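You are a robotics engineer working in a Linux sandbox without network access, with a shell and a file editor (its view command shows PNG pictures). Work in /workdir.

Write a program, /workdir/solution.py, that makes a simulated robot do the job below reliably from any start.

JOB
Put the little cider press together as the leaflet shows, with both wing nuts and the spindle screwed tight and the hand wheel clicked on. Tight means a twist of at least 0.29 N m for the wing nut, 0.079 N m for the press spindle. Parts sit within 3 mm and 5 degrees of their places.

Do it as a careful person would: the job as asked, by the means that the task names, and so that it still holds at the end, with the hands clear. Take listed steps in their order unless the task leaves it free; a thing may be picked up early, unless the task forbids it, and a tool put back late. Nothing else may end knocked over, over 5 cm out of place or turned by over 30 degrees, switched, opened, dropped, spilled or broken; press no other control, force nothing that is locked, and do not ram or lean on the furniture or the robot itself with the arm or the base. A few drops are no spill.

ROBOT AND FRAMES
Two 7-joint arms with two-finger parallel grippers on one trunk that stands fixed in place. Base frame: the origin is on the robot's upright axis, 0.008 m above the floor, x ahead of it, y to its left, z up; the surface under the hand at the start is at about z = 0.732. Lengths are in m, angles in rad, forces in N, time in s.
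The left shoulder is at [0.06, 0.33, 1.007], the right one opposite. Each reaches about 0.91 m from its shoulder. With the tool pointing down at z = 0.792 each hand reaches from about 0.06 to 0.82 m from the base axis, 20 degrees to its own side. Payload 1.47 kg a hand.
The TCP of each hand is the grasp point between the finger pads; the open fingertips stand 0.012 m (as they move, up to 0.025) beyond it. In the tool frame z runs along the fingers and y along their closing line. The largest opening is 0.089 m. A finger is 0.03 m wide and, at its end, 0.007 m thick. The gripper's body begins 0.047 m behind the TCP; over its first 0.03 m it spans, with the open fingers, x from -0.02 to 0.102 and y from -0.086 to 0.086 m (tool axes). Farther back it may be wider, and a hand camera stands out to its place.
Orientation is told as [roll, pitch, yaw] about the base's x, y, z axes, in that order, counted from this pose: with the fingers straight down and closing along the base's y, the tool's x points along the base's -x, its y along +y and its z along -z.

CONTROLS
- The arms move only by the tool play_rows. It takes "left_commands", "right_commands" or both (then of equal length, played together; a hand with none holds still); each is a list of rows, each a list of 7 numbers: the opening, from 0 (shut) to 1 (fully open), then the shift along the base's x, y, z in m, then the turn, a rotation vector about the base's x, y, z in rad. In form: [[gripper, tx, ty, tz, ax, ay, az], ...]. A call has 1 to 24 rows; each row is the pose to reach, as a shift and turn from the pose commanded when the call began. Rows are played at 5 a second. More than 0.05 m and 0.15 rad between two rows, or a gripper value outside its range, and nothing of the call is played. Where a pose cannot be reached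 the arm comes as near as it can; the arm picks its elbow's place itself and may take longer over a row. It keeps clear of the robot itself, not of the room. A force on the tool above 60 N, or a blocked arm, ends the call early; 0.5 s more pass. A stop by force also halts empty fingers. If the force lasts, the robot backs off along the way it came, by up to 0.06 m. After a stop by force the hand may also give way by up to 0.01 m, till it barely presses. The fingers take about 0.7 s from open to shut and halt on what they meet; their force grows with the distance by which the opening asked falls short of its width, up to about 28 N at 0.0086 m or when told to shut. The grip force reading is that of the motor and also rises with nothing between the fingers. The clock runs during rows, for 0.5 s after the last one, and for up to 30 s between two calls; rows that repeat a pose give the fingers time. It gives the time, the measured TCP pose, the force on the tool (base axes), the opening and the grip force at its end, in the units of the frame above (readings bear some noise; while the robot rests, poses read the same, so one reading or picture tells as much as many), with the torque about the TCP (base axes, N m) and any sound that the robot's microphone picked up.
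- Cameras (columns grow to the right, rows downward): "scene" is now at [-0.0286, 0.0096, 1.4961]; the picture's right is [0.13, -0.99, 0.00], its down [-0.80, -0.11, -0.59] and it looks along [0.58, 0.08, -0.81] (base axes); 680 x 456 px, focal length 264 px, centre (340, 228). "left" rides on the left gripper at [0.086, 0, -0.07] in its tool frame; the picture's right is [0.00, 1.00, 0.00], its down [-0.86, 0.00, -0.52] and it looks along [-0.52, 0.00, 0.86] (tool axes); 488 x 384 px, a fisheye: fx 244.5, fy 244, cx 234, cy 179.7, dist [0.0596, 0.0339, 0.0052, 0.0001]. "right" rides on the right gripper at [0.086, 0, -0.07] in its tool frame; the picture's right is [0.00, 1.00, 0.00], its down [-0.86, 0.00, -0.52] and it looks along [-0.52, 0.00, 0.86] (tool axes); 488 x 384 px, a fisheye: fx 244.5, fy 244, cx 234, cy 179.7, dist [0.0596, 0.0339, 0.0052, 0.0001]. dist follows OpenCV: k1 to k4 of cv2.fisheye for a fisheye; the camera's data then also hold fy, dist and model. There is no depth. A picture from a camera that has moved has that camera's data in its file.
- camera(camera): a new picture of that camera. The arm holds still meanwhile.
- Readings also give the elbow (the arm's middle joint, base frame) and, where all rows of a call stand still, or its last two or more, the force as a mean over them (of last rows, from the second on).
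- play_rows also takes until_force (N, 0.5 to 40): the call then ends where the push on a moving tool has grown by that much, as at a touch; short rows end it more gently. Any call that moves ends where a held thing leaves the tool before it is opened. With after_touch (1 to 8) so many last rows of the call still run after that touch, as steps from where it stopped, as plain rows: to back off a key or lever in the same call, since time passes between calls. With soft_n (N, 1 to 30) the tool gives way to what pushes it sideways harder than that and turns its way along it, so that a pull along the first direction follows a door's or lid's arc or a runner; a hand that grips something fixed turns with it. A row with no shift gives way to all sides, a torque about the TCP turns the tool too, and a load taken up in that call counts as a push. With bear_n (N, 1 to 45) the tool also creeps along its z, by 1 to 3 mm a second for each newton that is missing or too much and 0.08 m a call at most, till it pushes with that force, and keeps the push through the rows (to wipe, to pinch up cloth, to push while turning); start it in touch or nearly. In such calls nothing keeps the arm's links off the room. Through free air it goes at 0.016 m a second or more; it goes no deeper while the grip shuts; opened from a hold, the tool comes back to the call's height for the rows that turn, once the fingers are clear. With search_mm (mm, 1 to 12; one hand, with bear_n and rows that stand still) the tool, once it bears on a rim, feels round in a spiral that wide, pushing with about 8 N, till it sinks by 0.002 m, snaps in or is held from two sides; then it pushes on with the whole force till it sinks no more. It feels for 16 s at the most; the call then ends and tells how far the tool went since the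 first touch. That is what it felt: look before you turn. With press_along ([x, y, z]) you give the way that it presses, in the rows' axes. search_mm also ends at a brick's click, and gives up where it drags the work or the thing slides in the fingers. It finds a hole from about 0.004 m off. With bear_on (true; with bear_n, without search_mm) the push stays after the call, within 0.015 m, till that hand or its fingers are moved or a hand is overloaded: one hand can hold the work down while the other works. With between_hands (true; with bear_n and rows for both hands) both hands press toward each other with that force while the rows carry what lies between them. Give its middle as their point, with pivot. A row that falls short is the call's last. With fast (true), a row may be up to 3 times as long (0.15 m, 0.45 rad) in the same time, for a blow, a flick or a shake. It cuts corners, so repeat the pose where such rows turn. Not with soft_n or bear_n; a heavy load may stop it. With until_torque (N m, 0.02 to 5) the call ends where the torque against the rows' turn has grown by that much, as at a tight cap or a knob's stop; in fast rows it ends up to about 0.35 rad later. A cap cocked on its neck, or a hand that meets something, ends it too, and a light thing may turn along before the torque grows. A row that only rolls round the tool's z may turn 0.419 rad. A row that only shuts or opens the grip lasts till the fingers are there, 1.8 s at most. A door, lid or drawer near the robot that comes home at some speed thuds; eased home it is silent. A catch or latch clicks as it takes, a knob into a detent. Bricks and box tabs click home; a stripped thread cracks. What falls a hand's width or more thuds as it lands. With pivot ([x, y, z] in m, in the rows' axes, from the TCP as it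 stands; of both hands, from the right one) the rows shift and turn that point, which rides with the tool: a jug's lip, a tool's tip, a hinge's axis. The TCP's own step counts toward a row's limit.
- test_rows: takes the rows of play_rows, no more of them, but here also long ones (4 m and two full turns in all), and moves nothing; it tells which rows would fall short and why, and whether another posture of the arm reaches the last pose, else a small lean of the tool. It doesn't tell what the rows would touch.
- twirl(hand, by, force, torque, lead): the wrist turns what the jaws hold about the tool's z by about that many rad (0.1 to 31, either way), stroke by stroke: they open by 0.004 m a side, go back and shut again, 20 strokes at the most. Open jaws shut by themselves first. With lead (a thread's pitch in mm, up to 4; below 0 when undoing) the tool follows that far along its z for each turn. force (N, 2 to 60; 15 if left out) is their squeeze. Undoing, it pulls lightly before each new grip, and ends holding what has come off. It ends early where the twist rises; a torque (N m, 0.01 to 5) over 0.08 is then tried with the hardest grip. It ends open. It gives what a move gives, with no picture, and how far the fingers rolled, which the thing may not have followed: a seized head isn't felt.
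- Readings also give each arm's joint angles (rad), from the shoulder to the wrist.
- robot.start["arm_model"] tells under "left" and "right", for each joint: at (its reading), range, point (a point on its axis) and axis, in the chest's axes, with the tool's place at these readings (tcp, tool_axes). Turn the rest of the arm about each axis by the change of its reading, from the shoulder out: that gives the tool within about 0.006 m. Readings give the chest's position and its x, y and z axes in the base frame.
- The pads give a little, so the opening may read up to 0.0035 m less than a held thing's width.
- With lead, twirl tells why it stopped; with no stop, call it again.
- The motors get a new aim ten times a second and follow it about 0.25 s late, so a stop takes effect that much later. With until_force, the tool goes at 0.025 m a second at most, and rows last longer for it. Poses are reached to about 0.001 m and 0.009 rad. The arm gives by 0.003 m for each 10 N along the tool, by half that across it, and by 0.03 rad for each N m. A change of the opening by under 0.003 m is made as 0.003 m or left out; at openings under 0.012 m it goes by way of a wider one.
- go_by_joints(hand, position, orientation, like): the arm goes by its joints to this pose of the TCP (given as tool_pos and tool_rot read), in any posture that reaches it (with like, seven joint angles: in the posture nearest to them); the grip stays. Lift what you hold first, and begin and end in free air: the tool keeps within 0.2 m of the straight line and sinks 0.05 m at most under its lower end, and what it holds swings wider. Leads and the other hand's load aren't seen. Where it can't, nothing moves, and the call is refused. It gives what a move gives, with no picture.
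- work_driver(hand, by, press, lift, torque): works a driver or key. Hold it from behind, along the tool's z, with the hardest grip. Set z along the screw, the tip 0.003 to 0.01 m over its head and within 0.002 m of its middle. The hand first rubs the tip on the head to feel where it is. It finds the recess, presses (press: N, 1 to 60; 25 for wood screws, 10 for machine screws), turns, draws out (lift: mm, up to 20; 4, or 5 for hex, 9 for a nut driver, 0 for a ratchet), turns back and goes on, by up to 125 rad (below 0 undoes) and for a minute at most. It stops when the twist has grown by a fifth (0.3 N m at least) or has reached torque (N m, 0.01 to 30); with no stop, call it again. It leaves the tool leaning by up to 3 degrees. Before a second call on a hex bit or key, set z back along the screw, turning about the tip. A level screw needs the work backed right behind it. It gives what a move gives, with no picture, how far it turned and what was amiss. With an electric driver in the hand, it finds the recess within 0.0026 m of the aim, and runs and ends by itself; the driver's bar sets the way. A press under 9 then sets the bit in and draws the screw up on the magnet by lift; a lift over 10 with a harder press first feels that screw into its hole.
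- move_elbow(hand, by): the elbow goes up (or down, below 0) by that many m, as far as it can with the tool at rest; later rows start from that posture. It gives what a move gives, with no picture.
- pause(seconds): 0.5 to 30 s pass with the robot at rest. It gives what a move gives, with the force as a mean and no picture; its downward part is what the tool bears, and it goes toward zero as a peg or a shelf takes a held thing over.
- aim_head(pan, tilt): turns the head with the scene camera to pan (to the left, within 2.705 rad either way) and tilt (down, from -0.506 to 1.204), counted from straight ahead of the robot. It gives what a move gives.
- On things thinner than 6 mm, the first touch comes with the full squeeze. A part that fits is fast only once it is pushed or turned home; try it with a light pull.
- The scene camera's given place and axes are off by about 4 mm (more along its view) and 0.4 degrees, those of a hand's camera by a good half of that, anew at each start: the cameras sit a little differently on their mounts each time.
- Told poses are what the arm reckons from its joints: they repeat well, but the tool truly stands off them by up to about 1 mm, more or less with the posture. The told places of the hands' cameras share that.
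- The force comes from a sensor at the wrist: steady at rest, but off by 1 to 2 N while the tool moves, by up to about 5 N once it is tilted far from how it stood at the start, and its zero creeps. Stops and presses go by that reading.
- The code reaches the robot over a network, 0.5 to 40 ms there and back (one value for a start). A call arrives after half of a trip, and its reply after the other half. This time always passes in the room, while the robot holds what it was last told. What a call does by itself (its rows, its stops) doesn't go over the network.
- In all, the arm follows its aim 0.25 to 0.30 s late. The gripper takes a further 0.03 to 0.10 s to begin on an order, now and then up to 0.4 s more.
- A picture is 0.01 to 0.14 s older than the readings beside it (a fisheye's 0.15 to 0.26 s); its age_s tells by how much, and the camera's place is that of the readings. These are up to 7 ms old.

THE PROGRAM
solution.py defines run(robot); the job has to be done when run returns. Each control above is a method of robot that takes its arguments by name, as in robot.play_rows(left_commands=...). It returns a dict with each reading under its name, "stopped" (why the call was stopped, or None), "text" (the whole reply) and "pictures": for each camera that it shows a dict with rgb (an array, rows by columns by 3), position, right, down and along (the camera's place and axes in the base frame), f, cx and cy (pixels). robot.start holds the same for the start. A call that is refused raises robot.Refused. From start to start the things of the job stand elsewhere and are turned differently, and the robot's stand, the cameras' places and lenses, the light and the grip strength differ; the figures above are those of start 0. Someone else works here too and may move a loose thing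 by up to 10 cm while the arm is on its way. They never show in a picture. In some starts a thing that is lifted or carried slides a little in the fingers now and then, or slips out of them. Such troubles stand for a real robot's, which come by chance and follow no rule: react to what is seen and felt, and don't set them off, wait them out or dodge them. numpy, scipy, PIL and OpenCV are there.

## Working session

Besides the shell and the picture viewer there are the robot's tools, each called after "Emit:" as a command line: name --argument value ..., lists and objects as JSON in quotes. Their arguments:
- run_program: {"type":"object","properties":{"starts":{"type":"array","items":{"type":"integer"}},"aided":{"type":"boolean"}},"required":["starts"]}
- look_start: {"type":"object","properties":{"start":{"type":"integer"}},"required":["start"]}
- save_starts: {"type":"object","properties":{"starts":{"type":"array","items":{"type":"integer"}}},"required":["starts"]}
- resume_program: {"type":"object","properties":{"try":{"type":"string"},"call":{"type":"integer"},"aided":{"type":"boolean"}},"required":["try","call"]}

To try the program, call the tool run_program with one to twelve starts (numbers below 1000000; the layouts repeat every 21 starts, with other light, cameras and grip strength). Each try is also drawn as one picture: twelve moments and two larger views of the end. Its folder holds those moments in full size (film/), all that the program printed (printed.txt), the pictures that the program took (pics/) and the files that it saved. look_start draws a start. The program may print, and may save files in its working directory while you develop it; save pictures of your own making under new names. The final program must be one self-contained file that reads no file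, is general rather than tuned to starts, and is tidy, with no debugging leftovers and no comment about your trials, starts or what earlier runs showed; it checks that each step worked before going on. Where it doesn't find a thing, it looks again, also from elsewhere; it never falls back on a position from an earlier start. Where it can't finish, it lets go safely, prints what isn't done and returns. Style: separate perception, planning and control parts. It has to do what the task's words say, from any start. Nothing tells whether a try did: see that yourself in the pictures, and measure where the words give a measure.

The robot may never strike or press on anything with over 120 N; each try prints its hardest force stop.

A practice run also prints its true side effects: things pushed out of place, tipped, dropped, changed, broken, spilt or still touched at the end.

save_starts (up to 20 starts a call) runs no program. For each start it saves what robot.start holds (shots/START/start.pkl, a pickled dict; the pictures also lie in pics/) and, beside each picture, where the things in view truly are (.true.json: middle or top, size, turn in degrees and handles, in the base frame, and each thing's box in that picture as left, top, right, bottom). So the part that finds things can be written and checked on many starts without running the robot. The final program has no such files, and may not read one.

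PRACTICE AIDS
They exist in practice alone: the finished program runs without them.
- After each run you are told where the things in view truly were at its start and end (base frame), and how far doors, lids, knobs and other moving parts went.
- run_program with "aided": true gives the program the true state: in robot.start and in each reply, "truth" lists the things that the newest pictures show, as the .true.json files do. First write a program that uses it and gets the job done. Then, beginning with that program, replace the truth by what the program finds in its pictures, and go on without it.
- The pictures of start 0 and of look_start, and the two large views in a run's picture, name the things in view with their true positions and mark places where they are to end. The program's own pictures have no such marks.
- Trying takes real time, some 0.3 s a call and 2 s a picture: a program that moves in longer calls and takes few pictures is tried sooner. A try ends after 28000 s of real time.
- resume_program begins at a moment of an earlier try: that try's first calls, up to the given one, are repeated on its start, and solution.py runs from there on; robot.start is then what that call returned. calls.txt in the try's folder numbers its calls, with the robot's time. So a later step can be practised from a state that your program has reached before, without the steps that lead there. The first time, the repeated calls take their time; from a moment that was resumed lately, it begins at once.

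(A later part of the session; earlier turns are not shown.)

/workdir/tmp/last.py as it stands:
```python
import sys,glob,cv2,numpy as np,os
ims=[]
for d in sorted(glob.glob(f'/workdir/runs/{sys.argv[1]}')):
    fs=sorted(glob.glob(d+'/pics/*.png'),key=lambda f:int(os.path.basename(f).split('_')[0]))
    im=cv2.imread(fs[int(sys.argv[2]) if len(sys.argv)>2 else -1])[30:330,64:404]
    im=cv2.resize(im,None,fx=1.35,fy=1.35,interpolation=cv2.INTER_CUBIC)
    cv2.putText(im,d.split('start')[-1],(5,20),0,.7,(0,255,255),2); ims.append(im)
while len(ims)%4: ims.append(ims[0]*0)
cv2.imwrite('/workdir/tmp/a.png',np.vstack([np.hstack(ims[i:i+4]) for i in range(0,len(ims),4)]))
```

```bash
cd /workdir; cat > tmp/end065.py <<'EOF'
import numpy as np
D={
230:("496 14 -90","554 61 571 -3 461 61 445 -3 491 -49 444 31 491 78 461 -32 525 78 555 -32 525 -49 571 31","507 14 508 14 508 14"),
231:("507 62 -85","475 13 583 51 468 105 457 41 541 1 580 85 507 -2 453 75 530 128 569 20 496 125 561 113","519 63 517 63 518 64"),
232:("497 15 -88","489 79 464 -33 523 81 557 -30 494 -49 444 30 528 -47 571 35 460 60 445 -3 553 64 573 1","509 16 509 15 509 15"),
233:("495 17 -80","513 84 560 -19 479 79 468 -36 500 -48 441 24 534 -41 567 46 452 56 446 -9 545 73 572 13","507 18 506 18 506 18"),
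234:("499 -10 -85","488 53 468 -59 522 56 562 -51 499 -74 446 3 534 -70 573 14 460 34 448 -31 553 42 576 -20","510 -9 510 -9 511 -8"),
235:("468 45 -89","462 108 525 92 496 109 527 0 464 -19 415 61 498 -18 543 63 432 90 417 27 433 -2 543 29","478 46 479 45 479 45"),
236:("529 34 -84","516 96 489 76 551 100 499 -17 530 -31 592 -6 564 -27 602 59 582 86 478 10 475 45 606 25","540 35 540 35 541 35"),
237:("478 30 -93","538 74 552 10 445 79 424 16 503 -34 554 44 469 -33 426 50 509 92 534 -19 475 94 440 -15","489 29 489 30 489 30"),
238:("434 78 -90","492 125 509 61 398 124 382 60 463 15 509 96 429 14 381 95 462 142 492 32 428 141 399 31","446 78 445 78 445 78"),
239:("509 -37 87","454 13 433 -50 477 -99 435 -16 485 28 448 -80 519 26 542 -86 511 -100 563 -23 547 7 561 -58","498 -36 498 -37 498 -37"),
240:("498 13 -86","553 63 574 2 460 57 447 -8 531 -49 571 35 521 78 560 -29 487 76 466 -37 497 -52 445 25","509 14 509 14 509 14"),
241:("493 15 -90","551 61 568 -3 458 61 440 -2 521 -49 568 31 487 -49 440 32 488 78 457 -32 522 78 551 -32","504 15 505 14 504 14")}
for s,(p,st,o) in D.items():
    x,y,a=map(float,p.split()); a=np.radians(a); c=x+1j*y+11.5*np.exp(1j*(a+np.pi/2))
    z=lambda t:np.array(t.split(),float).reshape(-1,2)@[1,1j]
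    slots=c+66*np.exp(1j*(a+np.radians(15+30*np.arange(12)))); d=np.abs(z(st)[:,None]-slots)
    print(s,'slots filled',len(set(d.argmin(1))),'worst stave %.1f mm'%d.min(1).max(),'others',np.abs(z(o)-c).round(1))
EOF
python3 tmp/end065.py; python3 - <<'EOF'
import cv2,glob,numpy as np
T=[]
for r in sorted(glob.glob('/workdir/runs/065_*')):
    im=cv2.imread(sorted(glob.glob(r+'/film/*.png'))[-1])
    c=cv2.resize(im[150:330,230:430],None,fx=1.9,fy=1.9,interpolation=cv2.INTER_CUBIC); cv2.putText(c,r[-3:],(4,18),0,.6,(255,255,255),2); T.append(c)
cv2.imwrite('/workdir/tmp/b.png',np.vstack([np.hstack(T[i:i+4]) for i in (0,4,8)]))
EOF
python3 tmp/last.py '065_*'
```

```text
230 slots filled 12 worst stave 1.3 mm others [0.5 0.5 0.5]
231 slots filled 12 worst stave 1.2 mm others [0.5 1.5 1.1]
232 slots filled 12 worst stave 1.3 mm others [0.8 0.6 0.6]
233 slots filled 12 worst stave 1.4 mm others [1.2 1.  1. ]
234 slots filled 12 worst stave 1.4 mm others [0.5 0.5 1.1]
235 slots filled 12 worst stave 1.0 mm others [1.7 0.5 0.5]
236 slots filled 12 worst stave 1.8 mm others [0.5 0.5 0.6]
237 slots filled 12 worst stave 1.2 mm others [0.6 0.8 0.8]
238 slots filled 12 worst stave 1.1 mm others [0.5 0.5 0.5]
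239 slots filled 12 worst stave 1.4 mm others [0.6 0.8 0.8]
240 slots filled 12 worst stave 1.4 mm others [0.5 0.5 0.5]
241 slots filled 12 worst stave 1.1 mm others [0.5 1.1 1.1]
```

View /workdir/tmp/b.png

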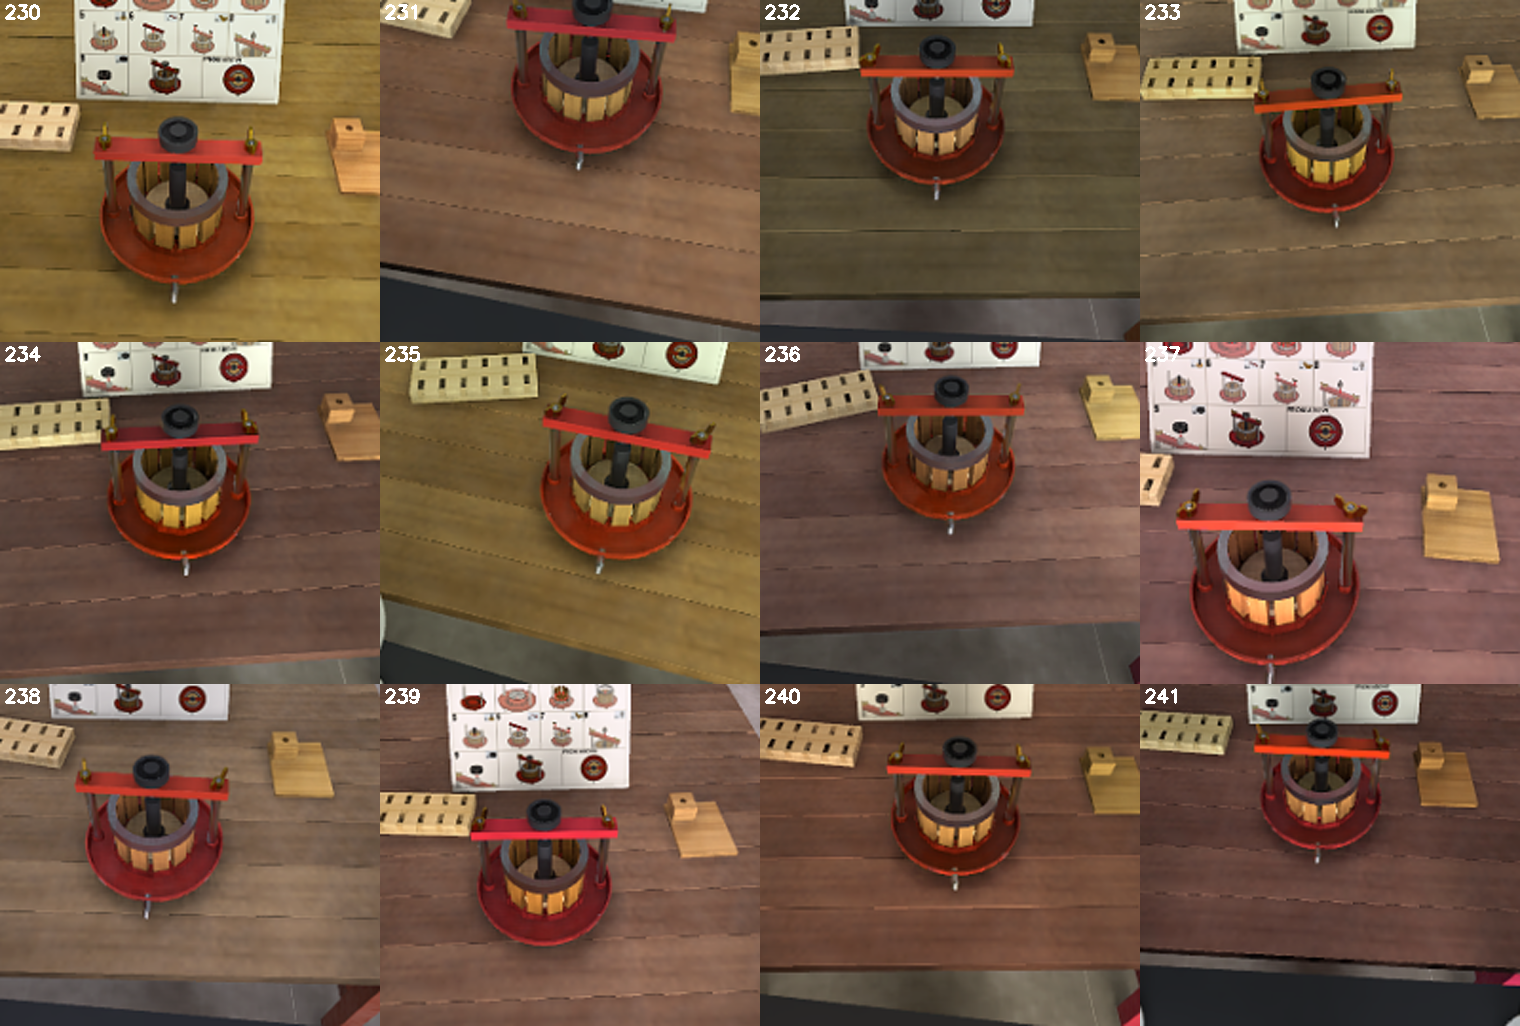

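View /workdir/tmp/a.png

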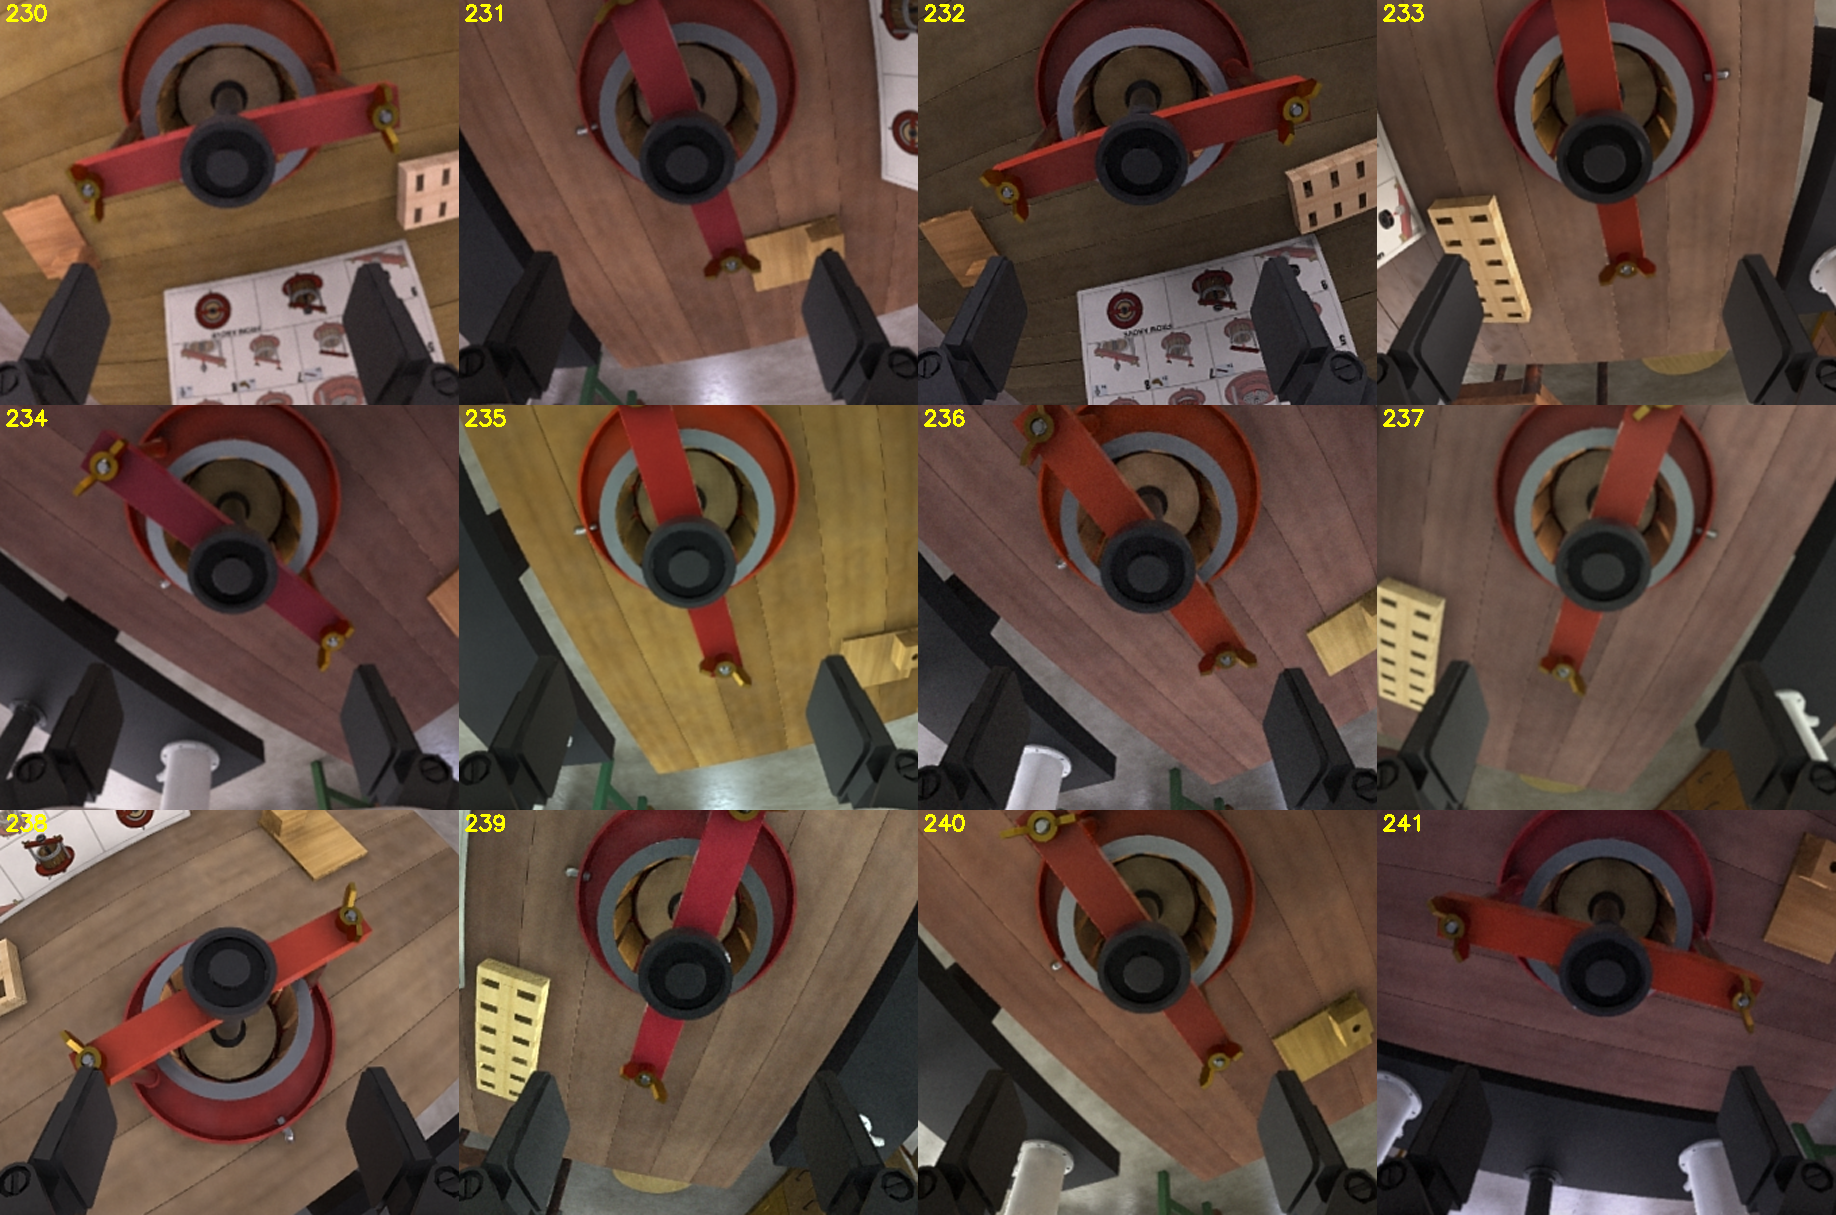

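```bash
cd /workdir; cmp solution.py tmp/solution_065.py && echo same; grep -n "open(\|pickle\|truth\|/workdir\|print(" solution.py
```

```text
same
1730:def footprint(shape, frame):
1745:    outline = footprint(thing.shape, thing.frame)
1746:    gaps = {other: gap(outline, footprint(other.shape, other.frame))
1781:    outlines = [footprint(*item) for item in layout.placed([thing])] + list(keep_clear)
1787:        outline = footprint(thing.shape, place)
1829:    outlines = [(thing, footprint(thing.shape, thing.frame)) for thing in layout.things]
1830:    here, best = footprint(shape, now), None
1835:        there, soon = footprint(shape, place), footprint(shape, moved(now, (place - now)[:3, 3] * 0.2))
2732:                print(f"Trouble: {new_trouble}.")
2748:        print("The hands could not be withdrawn.")
2750:        print("Not done: " + "; ".join(dict.fromkeys(label for label, _ in steps)) + ".")
2752:        print("The cider press is put together.")
```

Emit:
run_program --starts '[242,243,244,245,246,247,248,249,250]'

```text
start 242: the program ran to its end; ended at 1777 s after 855 calls; force stops 0; side effects: none; picture: runs/066_start242/film.png
truly, at the start (base frame, m): press pan middle [0.672, 0.052, 0.856], turned -91.0 degrees; oak stave middle [0.64, 0.467, 0.81], turned -74.0 degrees; oak stave middle [0.694, 0.482, 0.81], turned -74.0 degrees; oak stave middle [0.651, 0.426, 0.81], turned -74.0 degrees; oak stave middle [0.705, 0.442, 0.81], turned -74.0 degrees; oak stave middle [0.663, 0.386, 0.81], turned -74.0 degrees; oak stave middle [0.717, 0.401, 0.81], turned -74.0 degrees; oak stave middle [0.675, 0.346, 0.81], turned -74.0 degrees; oak stave middle [0.728, 0.361, 0.81], turned -74.0 degrees; oak stave middle [0.686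, 0.305, 0.81], turned -74.0 degrees; oak stave middle [0.74, 0.321, 0.81], turned -74.0 degrees; oak stave middle [0.698, 0.265, 0.81], turned -74.0 degrees; oak stave middle [0.751, 0.28, 0.81], turned -74.0 degrees; drain plate middle [0.478, 0.49, 0.76], turned -110.0 degrees; basket hoop middle [0.492, 0.288, 0.76], turned -8.0 degrees; press ram middle [0.677, -0.172, 0.809], turned -84.0 degrees
truly, at the end (base frame, m): press pan middle [0.465, 0.048, 0.856], turned -91.0 degrees; oak stave middle [0.46, 0.111, 0.83], turned -76.0 degrees; oak stave middle [0.429, 0.001, 0.83], turned -136.0 degrees; oak stave middle [0.494, 0.111, 0.83], turned -106.0 degrees; oak stave middle [0.522, 0.0, 0.83], turned -46.0 degrees; oak stave middle [0.457, -0.016, 0.83], turned -106.0 degrees; oak stave middle [0.412, 0.065, 0.83], turned -16.0 degrees; oak stave middle [0.492, -0.016, 0.83], turned -76.0 degrees; oak stave middle [0.54, 0.064, 0.83], turned 14.0 degrees; oak stave middle [0.43, 0.094, 0.83], turned -46.0 degrees; oak stave middle [0.412, 0.031, 0.83], turned -166.0 degrees; oak stave middle [0.523, 0.093, 0.83], turned -136.0 degrees; oak stave middle [0.54, 0.029, 0.83], turned -16.0 degrees; basket hoop middle [0.476, 0.048, 0.872], turned 6.0 degrees; press ram middle [0.476, 0.048, 0.845], turned -85.0 degrees; press crossbar middle [0.476, 0.047, 0.939], turned -91.0 degrees
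The cider press is put together.

start 243: the program ran to its end; ended at 1924 s after 966 calls; force stops 0; side effects: none; picture: runs/066_start243/film.png
truly, at the start (base frame, m): press pan middle [0.683, 0.095, 0.842], turned -83.0 degrees; oak stave middle [0.688, 0.487, 0.796], turned -81.0 degrees; oak stave middle [0.743, 0.495, 0.796], turned -81.0 degrees; oak stave middle [0.695, 0.445, 0.796], turned -81.0 degrees; oak stave middle [0.75, 0.454, 0.796], turned -81.0 degrees; oak stave middle [0.701, 0.404, 0.796], turned -81.0 degrees; oak stave middle [0.757, 0.413, 0.796], turned -81.0 degrees; oak stave middle [0.708, 0.362, 0.796], turned -81.0 degrees; oak stave middle [0.763, 0.371, 0.796], turned -81.0 degrees; oak stave middle [0.715, 0.321, 0.796], turned -81.0 degrees; oak stave middle [0.77, 0.33, 0.796], turned -81.0 degrees; oak stave middle [0.721, 0.279, 0.796], turned -81.0 degrees; oak stave middle [0.777, 0.288, 0.796], turned -81.0 degrees; drain plate middle [0.475, 0.541, 0.746], turned -10.0 degrees; basket hoop middle [0.557, 0.365, 0.747], turned -78.0 degrees; press ram middle [0.715, -0.108, 0.795], turned -76.0 degrees
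truly, at the end (base frame, m): press pan middle [0.459, 0.062, 0.842], turned -84.0 degrees; oak stave middle [0.459, -0.001, 0.816], turned -99.0 degrees; oak stave middle [0.405, 0.074, 0.816], turned -10.0 degrees; oak stave middle [0.447, 0.126, 0.816], turned -69.0 degrees; oak stave middle [0.429, 0.013, 0.816], turned -130.0 degrees; oak stave middle [0.481, 0.129, 0.816], turned -99.0 degrees; oak stave middle [0.521, 0.022, 0.816], turned 141.0 degrees; oak stave middle [0.494, 0.003, 0.816], turned 111.0 degrees; oak stave middle [0.532, 0.087, 0.816], turned -159.0 degrees; oak stave middle [0.419, 0.105, 0.816], turned -39.0 degrees; oak stave middle [0.408, 0.04, 0.816], turned -160.0 degrees; oak stave middle [0.512, 0.115, 0.816], turned -129.0 degrees; oak stave middle [0.535, 0.053, 0.816], turned -9.0 degrees; basket hoop middle [0.47, 0.064, 0.859], turned -86.0 degrees; press ram middle [0.47, 0.064, 0.831], turned -71.0 degrees; press crossbar middle [0.469, 0.063, 0.925], turned -84.0 degrees
The cider press is put together.

start 244: the program ran to its end; ended at 2240 s after 1125 calls; force stops 0; side effects: none; picture: runs/066_start244/film.png
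truly, at the start (base frame, m): press pan middle [0.615, 0.051, 0.852], turned 107.0 degrees; oak stave middle [0.647, 0.486, 0.806], turned -73.0 degrees; oak stave middle [0.7, 0.501, 0.806], turned -73.0 degrees; oak stave middle [0.659, 0.445, 0.806], turned -73.0 degrees; oak stave middle [0.712, 0.461, 0.806], turned -73.0 degrees; oak stave middle [0.671, 0.405, 0.806], turned -73.0 degrees; oak stave middle [0.724, 0.421, 0.806], turned -73.0 degrees; oak stave middle [0.683, 0.365, 0.806], turned -73.0 degrees; oak stave middle [0.736, 0.381, 0.806], turned -73.0 degrees; oak stave middle [0.694, 0.325, 0.806], turned -73.0 degrees; oak stave middle [0.748, 0.34, 0.806], turned -73.0 degrees; oak stave middle [0.706, 0.284, 0.806], turned -73.0 degrees; oak stave middle [0.76, 0.3, 0.806], turned -73.0 degrees; drain plate middle [0.392, 0.418, 0.756], turned -145.0 degrees; basket hoop middle [0.556, 0.278, 0.757], turned -79.0 degrees; press ram middle [0.717, -0.149, 0.805], turned -76.0 degrees
truly, at the end (base frame, m): press pan middle [0.502, 0.039, 0.852], turned 109.0 degrees; oak stave middle [0.455, 0.09, 0.826], turned -56.0 degrees; oak stave middle [0.462, -0.024, 0.826], turned -117.0 degrees; oak stave middle [0.487, 0.101, 0.826], turned -86.0 degrees; oak stave middle [0.55, 0.006, 0.826], turned -26.0 degrees; oak stave middle [0.495, -0.031, 0.826], turned -87.0 degrees; oak stave middle [0.425, 0.031, 0.826], turned 4.0 degrees; oak stave middle [0.528, -0.02, 0.826], turned -57.0 degrees; oak stave middle [0.546, 0.071, 0.826], turned -146.0 degrees; oak stave middle [0.432, 0.065, 0.826], turned 154.0 degrees; oak stave middle [0.436, -0.001, 0.826], turned -146.0 degrees; oak stave middle [0.52, 0.094, 0.826], turned -116.0 degrees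; oak stave middle [0.557, 0.039, 0.826], turned 4.0 degrees; basket hoop middle [0.491, 0.035, 0.869], turned -74.0 degrees; press ram middle [0.491, 0.036, 0.841], turned -87.0 degrees; press crossbar middle [0.491, 0.036, 0.935], turned 108.0 degrees
Trouble: the stave does not go in.
Trouble: the fingers met something on their way to the spindle.
The cider press is put together.

start 245: the program ran to its end; ended at 1899 s after 931 calls; force stops 0; side effects: none; picture: runs/066_start245/film.png
truly, at the start (base frame, m): press pan middle [0.64, 0.038, 0.839], turned -83.0 degrees; oak stave middle [0.634, 0.447, 0.793], turned -68.0 degrees; oak stave middle [0.685, 0.468, 0.793], turned -68.0 degrees; oak stave middle [0.649, 0.408, 0.793], turned -68.0 degrees; oak stave middle [0.701, 0.429, 0.793], turned -68.0 degrees; oak stave middle [0.665, 0.369, 0.793], turned -68.0 degrees; oak stave middle [0.717, 0.39, 0.793], turned -68.0 degrees; oak stave middle [0.681, 0.33, 0.793], turned -68.0 degrees; oak stave middle [0.733, 0.351, 0.793], turned -68.0 degrees; oak stave middle [0.696, 0.291, 0.793], turned -68.0 degrees; oak stave middle [0.748, 0.312, 0.793], turned -68.0 degrees; oak stave middle [0.712, 0.252, 0.793], turned -68.0 degrees; oak stave middle [0.764, 0.273, 0.793], turned -68.0 degrees; drain plate middle [0.361, 0.414, 0.743], turned 94.0 degrees; basket hoop middle [0.493, 0.27, 0.744], turned 105.0 degrees; press ram middle [0.781, -0.159, 0.792], turned -4.0 degrees
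truly, at the end (base frame, m): press pan middle [0.499, 0.017, 0.839], turned -85.0 degrees; oak stave middle [0.488, 0.08, 0.813], turned -70.0 degrees; oak stave middle [0.553, 0.069, 0.813], turned -130.0 degrees; oak stave middle [0.522, 0.083, 0.813], turned -100.0 degrees; oak stave middle [0.469, -0.033, 0.813], turned -130.0 degrees; oak stave middle [0.499, -0.047, 0.813], turned -99.0 degrees; oak stave middle [0.446, 0.029, 0.813], turned -10.0 degrees; oak stave middle [0.533, -0.043, 0.813], turned -70.0 degrees; oak stave middle [0.572, 0.041, 0.813], turned 20.0 degrees; oak stave middle [0.46, 0.06, 0.813], turned -39.0 degrees; oak stave middle [0.449, -0.004, 0.813], turned -160.0 degrees; oak stave middle [0.561, -0.024, 0.813], turned -40.0 degrees; oak stave middle [0.575, 0.006, 0.813], turned -10.0 degrees; basket hoop middle [0.51, 0.018, 0.856], turned 96.0 degrees; press ram middle [0.51, 0.018, 0.828], turned 1.0 degrees; press crossbar middle [0.51, 0.019, 0.922], turned -85.0 degrees
The cider press is put together.

start 246: the program ran to its end; ended at 1923 s after 909 calls; force stops 0; side effects: none; picture: runs/066_start246/film.png
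truly, at the start (base frame, m): press pan middle [0.593, -0.01, 0.845], turned -92.0 degrees; oak stave middle [0.689, 0.394, 0.799], turned -88.0 degrees; oak stave middle [0.745, 0.396, 0.799], turned -88.0 degrees; oak stave middle [0.691, 0.352, 0.799], turned -88.0 degrees; oak stave middle [0.747, 0.354, 0.799], turned -88.0 degrees; oak stave middle [0.693, 0.31, 0.799], turned -88.0 degrees; oak stave middle [0.749, 0.312, 0.799], turned -88.0 degrees; oak stave middle [0.694, 0.268, 0.799], turned -88.0 degrees; oak stave middle [0.75, 0.27, 0.799], turned -88.0 degrees; oak stave middle [0.696, 0.226, 0.799], turned -88.0 degrees; oak stave middle [0.752, 0.228, 0.799], turned -88.0 degrees; oak stave middle [0.697, 0.184, 0.799], turned -88.0 degrees; oak stave middle [0.753, 0.186, 0.799], turned -88.0 degrees; drain plate middle [0.471, 0.425, 0.749], turned 73.0 degrees; basket hoop middle [0.546, 0.224, 0.749], turned -92.0 degrees; press ram middle [0.659, -0.215, 0.798], turned -96.0 degrees
truly, at the end (base frame, m): press pan middle [0.495, -0.016, 0.845], turned -91.0 degrees; oak stave middle [0.526, 0.047, 0.819], turned -107.0 degrees; oak stave middle [0.553, -0.064, 0.819], turned -47.0 degrees; oak stave middle [0.492, 0.048, 0.819], turned -76.0 degrees; oak stave middle [0.459, -0.062, 0.819], turned -136.0 degrees; oak stave middle [0.488, -0.08, 0.819], turned -107.0 degrees; oak stave middle [0.444, 0.003, 0.819], turned -16.0 degrees; oak stave middle [0.522, -0.081, 0.819], turned -77.0 degrees; oak stave middle [0.57, -0.001, 0.819], turned -166.0 degrees; oak stave middle [0.461, 0.032, 0.819], turned -46.0 degrees; oak stave middle [0.442, -0.032, 0.819], turned -167.0 degrees; oak stave middle [0.555, 0.029, 0.819], turned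 -136.0 degrees; oak stave middle [0.57, -0.035, 0.819], turned 164.0 degrees; basket hoop middle [0.507, -0.016, 0.861], turned -79.0 degrees; press ram middle [0.507, -0.015, 0.834], turned -98.0 degrees; press crossbar middle [0.507, -0.017, 0.928], turned -92.0 degrees
The cider press is put together.

start 247: the program ran to its end; ended at 2252 s after 1104 calls; force stops 0; side effects: none; picture: runs/066_start247/film.png
truly, at the start (base frame, m): press pan middle [0.568, 0.155, 0.848], turned -88.0 degrees; oak stave middle [0.663, 0.545, 0.802], turned -81.0 degrees; oak stave middle [0.718, 0.553, 0.802], turned -81.0 degrees; oak stave middle [0.669, 0.503, 0.802], turned -81.0 degrees; oak stave middle [0.725, 0.512, 0.802], turned -81.0 degrees; oak stave middle [0.676, 0.462, 0.802], turned -81.0 degrees; oak stave middle [0.731, 0.471, 0.802], turned -81.0 degrees; oak stave middle [0.683, 0.42, 0.802], turned -81.0 degrees; oak stave middle [0.738, 0.429, 0.802], turned -81.0 degrees; oak stave middle [0.689, 0.379, 0.802], turned -81.0 degrees; oak stave middle [0.745, 0.388, 0.802], turned -81.0 degrees; oak stave middle [0.696, 0.337, 0.802], turned -81.0 degrees; oak stave middle [0.751, 0.346, 0.802], turned -81.0 degrees; drain plate middle [0.539, 0.604, 0.752], turned -154.0 degrees; basket hoop middle [0.471, 0.426, 0.752], turned 101.0 degrees; press ram middle [0.625, -0.041, 0.801], turned -88.0 degrees
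truly, at the end (base frame, m): press pan middle [0.433, 0.08, 0.848], turned -89.0 degrees; oak stave middle [0.49, 0.127, 0.822], turned -134.0 degrees; oak stave middle [0.508, 0.064, 0.822], turned -14.0 degrees; oak stave middle [0.463, 0.017, 0.822], turned -74.0 degrees; oak stave middle [0.508, 0.099, 0.822], turned -164.0 degrees; oak stave middle [0.461, 0.144, 0.822], turned -104.0 degrees; oak stave middle [0.492, 0.035, 0.822], turned -44.0 degrees; oak stave middle [0.426, 0.143, 0.822], turned -74.0 degrees; oak stave middle [0.399, 0.033, 0.822], turned -134.0 degrees; oak stave middle [0.429, 0.016, 0.822], turned -103.0 degrees; oak stave middle [0.38, 0.096, 0.822], turned -14.0 degrees; oak stave middle [0.396, 0.126, 0.822], turned -44.0 degrees; oak stave middle [0.381, 0.062, 0.822], turned -165.0 degrees; basket hoop middle [0.444, 0.081, 0.864], turned 90.0 degrees; press ram middle [0.445, 0.079, 0.837], turned -86.0 degrees; press crossbar middle [0.445, 0.079, 0.931], turned 91.0 degrees
Trouble: no free way leads there.
The cider press is put together.

start 248: the program ran to its end; ended at 1972 s after 944 calls; force stops 0; side effects: none; picture: runs/066_start248/film.png
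truly, at the start (base frame, m): press pan middle [0.626, 0.012, 0.853], turned -90.0 degrees; oak stave middle [0.709, 0.439, 0.807], turned -93.0 degrees; oak stave middle [0.765, 0.435, 0.807], turned -93.0 degrees; oak stave middle [0.707, 0.397, 0.807], turned -93.0 degrees; oak stave middle [0.763, 0.393, 0.807], turned -93.0 degrees; oak stave middle [0.704, 0.355, 0.807], turned -93.0 degrees; oak stave middle [0.76, 0.351, 0.807], turned -93.0 degrees; oak stave middle [0.702, 0.313, 0.807], turned -93.0 degrees; oak stave middle [0.758, 0.31, 0.807], turned -93.0 degrees; oak stave middle [0.699, 0.271, 0.807], turned -93.0 degrees; oak stave middle [0.755, 0.268, 0.807], turned -93.0 degrees; oak stave middle [0.697, 0.229, 0.807], turned -93.0 degrees; oak stave middle [0.753, 0.226, 0.807], turned -93.0 degrees; drain plate middle [0.508, 0.428, 0.757], turned 150.0 degrees; basket hoop middle [0.532, 0.246, 0.758], turned -93.0 degrees; press ram middle [0.616, -0.191, 0.806], turned 95.0 degrees
truly, at the end (base frame, m): press pan middle [0.497, 0.016, 0.853], turned -90.0 degrees; oak stave middle [0.554, 0.063, 0.827], turned -134.0 degrees; oak stave middle [0.572, -0.001, 0.827], turned -14.0 degrees; oak stave middle [0.461, 0.062, 0.827], turned 135.0 degrees; oak stave middle [0.444, -0.002, 0.827], turned -164.0 degrees; oak stave middle [0.492, -0.048, 0.827], turned -104.0 degrees; oak stave middle [0.444, 0.032, 0.827], turned -14.0 degrees; oak stave middle [0.49, 0.079, 0.827], turned -74.0 degrees; oak stave middle [0.462, -0.031, 0.827], turned -135.0 degrees; oak stave middle [0.525, 0.079, 0.827], turned -105.0 degrees; oak stave middle [0.555, -0.03, 0.827], turned 135.0 degrees; oak stave middle [0.526, -0.048, 0.827], turned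 105.0 degrees; oak stave middle [0.572, 0.033, 0.827], turned 15.0 degrees; basket hoop middle [0.508, 0.015, 0.87], turned -108.0 degrees; press ram middle [0.507, 0.015, 0.842], turned 95.0 degrees; press crossbar middle [0.508, 0.017, 0.936], turned -90.0 degrees
Trouble: the wheel is not where it was.
The cider press is put together.

start 249: the program ran to its end; ended at 2119 s after 1071 calls; force stops 0; side effects: none; picture: runs/066_start249/film.png
truly, at the start (base frame, m): press pan middle [0.621, 0.151, 0.844], turned -81.0 degrees; oak stave middle [0.635, 0.586, 0.798], turned -77.0 degrees; oak stave middle [0.69, 0.599, 0.798], turned -77.0 degrees; oak stave middle [0.644, 0.545, 0.798], turned -77.0 degrees; oak stave middle [0.699, 0.558, 0.798], turned -77.0 degrees; oak stave middle [0.654, 0.504, 0.798], turned -77.0 degrees; oak stave middle [0.708, 0.517, 0.798], turned -77.0 degrees; oak stave middle [0.663, 0.464, 0.798], turned -77.0 degrees; oak stave middle [0.718, 0.476, 0.798], turned -77.0 degrees; oak stave middle [0.673, 0.423, 0.798], turned -77.0 degrees; oak stave middle [0.727, 0.435, 0.798], turned -77.0 degrees; oak stave middle [0.682, 0.382, 0.798], turned -77.0 degrees; oak stave middle [0.737, 0.394, 0.798], turned -77.0 degrees; drain plate middle [0.437, 0.594, 0.748], turned 107.0 degrees; basket hoop middle [0.527, 0.407, 0.748], turned -70.0 degrees; press ram middle [0.777, -0.037, 0.797], turned -71.0 degrees
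truly, at the end (base frame, m): press pan middle [0.436, 0.085, 0.844], turned -79.0 degrees; oak stave middle [0.485, 0.142, 0.818], turned -124.0 degrees; oak stave middle [0.512, 0.082, 0.818], turned 175.0 degrees; oak stave middle [0.476, 0.028, 0.818], turned -64.0 degrees; oak stave middle [0.506, 0.116, 0.818], turned -154.0 degrees; oak stave middle [0.452, 0.153, 0.818], turned -94.0 degrees; oak stave middle [0.502, 0.051, 0.818], turned -34.0 degrees; oak stave middle [0.419, 0.147, 0.818], turned -64.0 degrees; oak stave middle [0.41, 0.033, 0.818], turned -124.0 degrees; oak stave middle [0.442, 0.022, 0.818], turned -93.0 degrees; oak stave middle [0.382, 0.093, 0.818], turned -4.0 degrees; oak stave middle [0.393, 0.124, 0.818], turned 146.0 degrees; oak stave middle [0.388, 0.059, 0.818], turned -154.0 degrees; basket hoop middle [0.447, 0.088, 0.86], turned -73.0 degrees; press ram middle [0.447, 0.088, 0.833], turned -91.0 degrees; press crossbar middle [0.447, 0.087, 0.927], turned -79.0 degrees
The cider press is put together.

start 250: the program ran to its end; ended at 1885 s after 898 calls; force stops 0; side effects: none; picture: runs/066_start250/film.png
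truly, at the start (base frame, m): press pan middle [0.611, 0.021, 0.845], turned -90.0 degrees; oak stave middle [0.712, 0.437, 0.799], turned -95.0 degrees; oak stave middle [0.768, 0.432, 0.799], turned -95.0 degrees; oak stave middle [0.709, 0.396, 0.799], turned -95.0 degrees; oak stave middle [0.764, 0.39, 0.799], turned -95.0 degrees; oak stave middle [0.705, 0.354, 0.799], turned -95.0 degrees; oak stave middle [0.76, 0.349, 0.799], turned -95.0 degrees; oak stave middle [0.701, 0.312, 0.799], turned -95.0 degrees; oak stave middle [0.756, 0.307, 0.799], turned -95.0 degrees; oak stave middle [0.697, 0.27, 0.799], turned -95.0 degrees; oak stave middle [0.753, 0.265, 0.799], turned -95.0 degrees; oak stave middle [0.693, 0.228, 0.799], turned -95.0 degrees; oak stave middle [0.749, 0.223, 0.799], turned -95.0 degrees; drain plate middle [0.463, 0.441, 0.749], turned -169.0 degrees; basket hoop middle [0.478, 0.25, 0.75], turned -86.0 degrees; press ram middle [0.604, -0.195, 0.798], turned -94.0 degrees
truly, at the end (base frame, m): press pan middle [0.505, 0.016, 0.845], turned -90.0 degrees; oak stave middle [0.564, 0.063, 0.819], turned -135.0 degrees; oak stave middle [0.581, 0.0, 0.819], turned -15.0 degrees; oak stave middle [0.47, 0.063, 0.819], turned 136.0 degrees; oak stave middle [0.453, 0.0, 0.819], turned -165.0 degrees; oak stave middle [0.534, -0.047, 0.819], turned 105.0 degrees; oak stave middle [0.58, 0.033, 0.819], turned 15.0 degrees; oak stave middle [0.5, -0.047, 0.819], turned -105.0 degrees; oak stave middle [0.452, 0.033, 0.819], turned -15.0 degrees; oak stave middle [0.5, 0.08, 0.819], turned -75.0 degrees; oak stave middle [0.47, -0.03, 0.819], turned -135.0 degrees; oak stave middle [0.534, 0.08, 0.819], turned -105.0 degrees;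 oak stave middle [0.564, -0.03, 0.819], turned 135.0 degrees; basket hoop middle [0.517, 0.016, 0.862], turned -101.0 degrees; press ram middle [0.516, 0.016, 0.834], turned -93.0 degrees; press crossbar middle [0.517, 0.017, 0.928], turned -90.0 degrees
The cider press is put together.
```

```bash
cd /workdir && cmp solution.py tmp/solution_065.py && echo same && wc solution.py && cat tmp/last.py && python3 tmp/last.py '066_*' && ls -la tmp/a.png && ls
```

```text
same
  2752  16288 137156 solution.py
import sys,glob,cv2,numpy as np,os
ims=[]
for d in sorted(glob.glob(f'/workdir/runs/{sys.argv[1]}')):
    fs=sorted(glob.glob(d+'/pics/*.png'),key=lambda f:int(os.path.basename(f).split('_')[0]))
    im=cv2.imread(fs[int(sys.argv[2]) if len(sys.argv)>2 else -1])[30:330,64:404]
    im=cv2.resize(im,None,fx=1.35,fy=1.35,interpolation=cv2.INTER_CUBIC)
    cv2.putText(im,d.split('start')[-1],(5,20),0,.7,(0,255,255),2); ims.append(im)
while len(ims)%4: ims.append(ims[0]*0)
cv2.imwrite('/workdir/tmp/a.png',np.vstack([np.hstack(ims[i:i+4]) for i in range(0,len(ims),4)]))
-rw-r--r-- 1 agent agent 2269866 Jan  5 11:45 tmp/a.png
dev
pics
runs
shots
solution.py
src
start0
tmp
```

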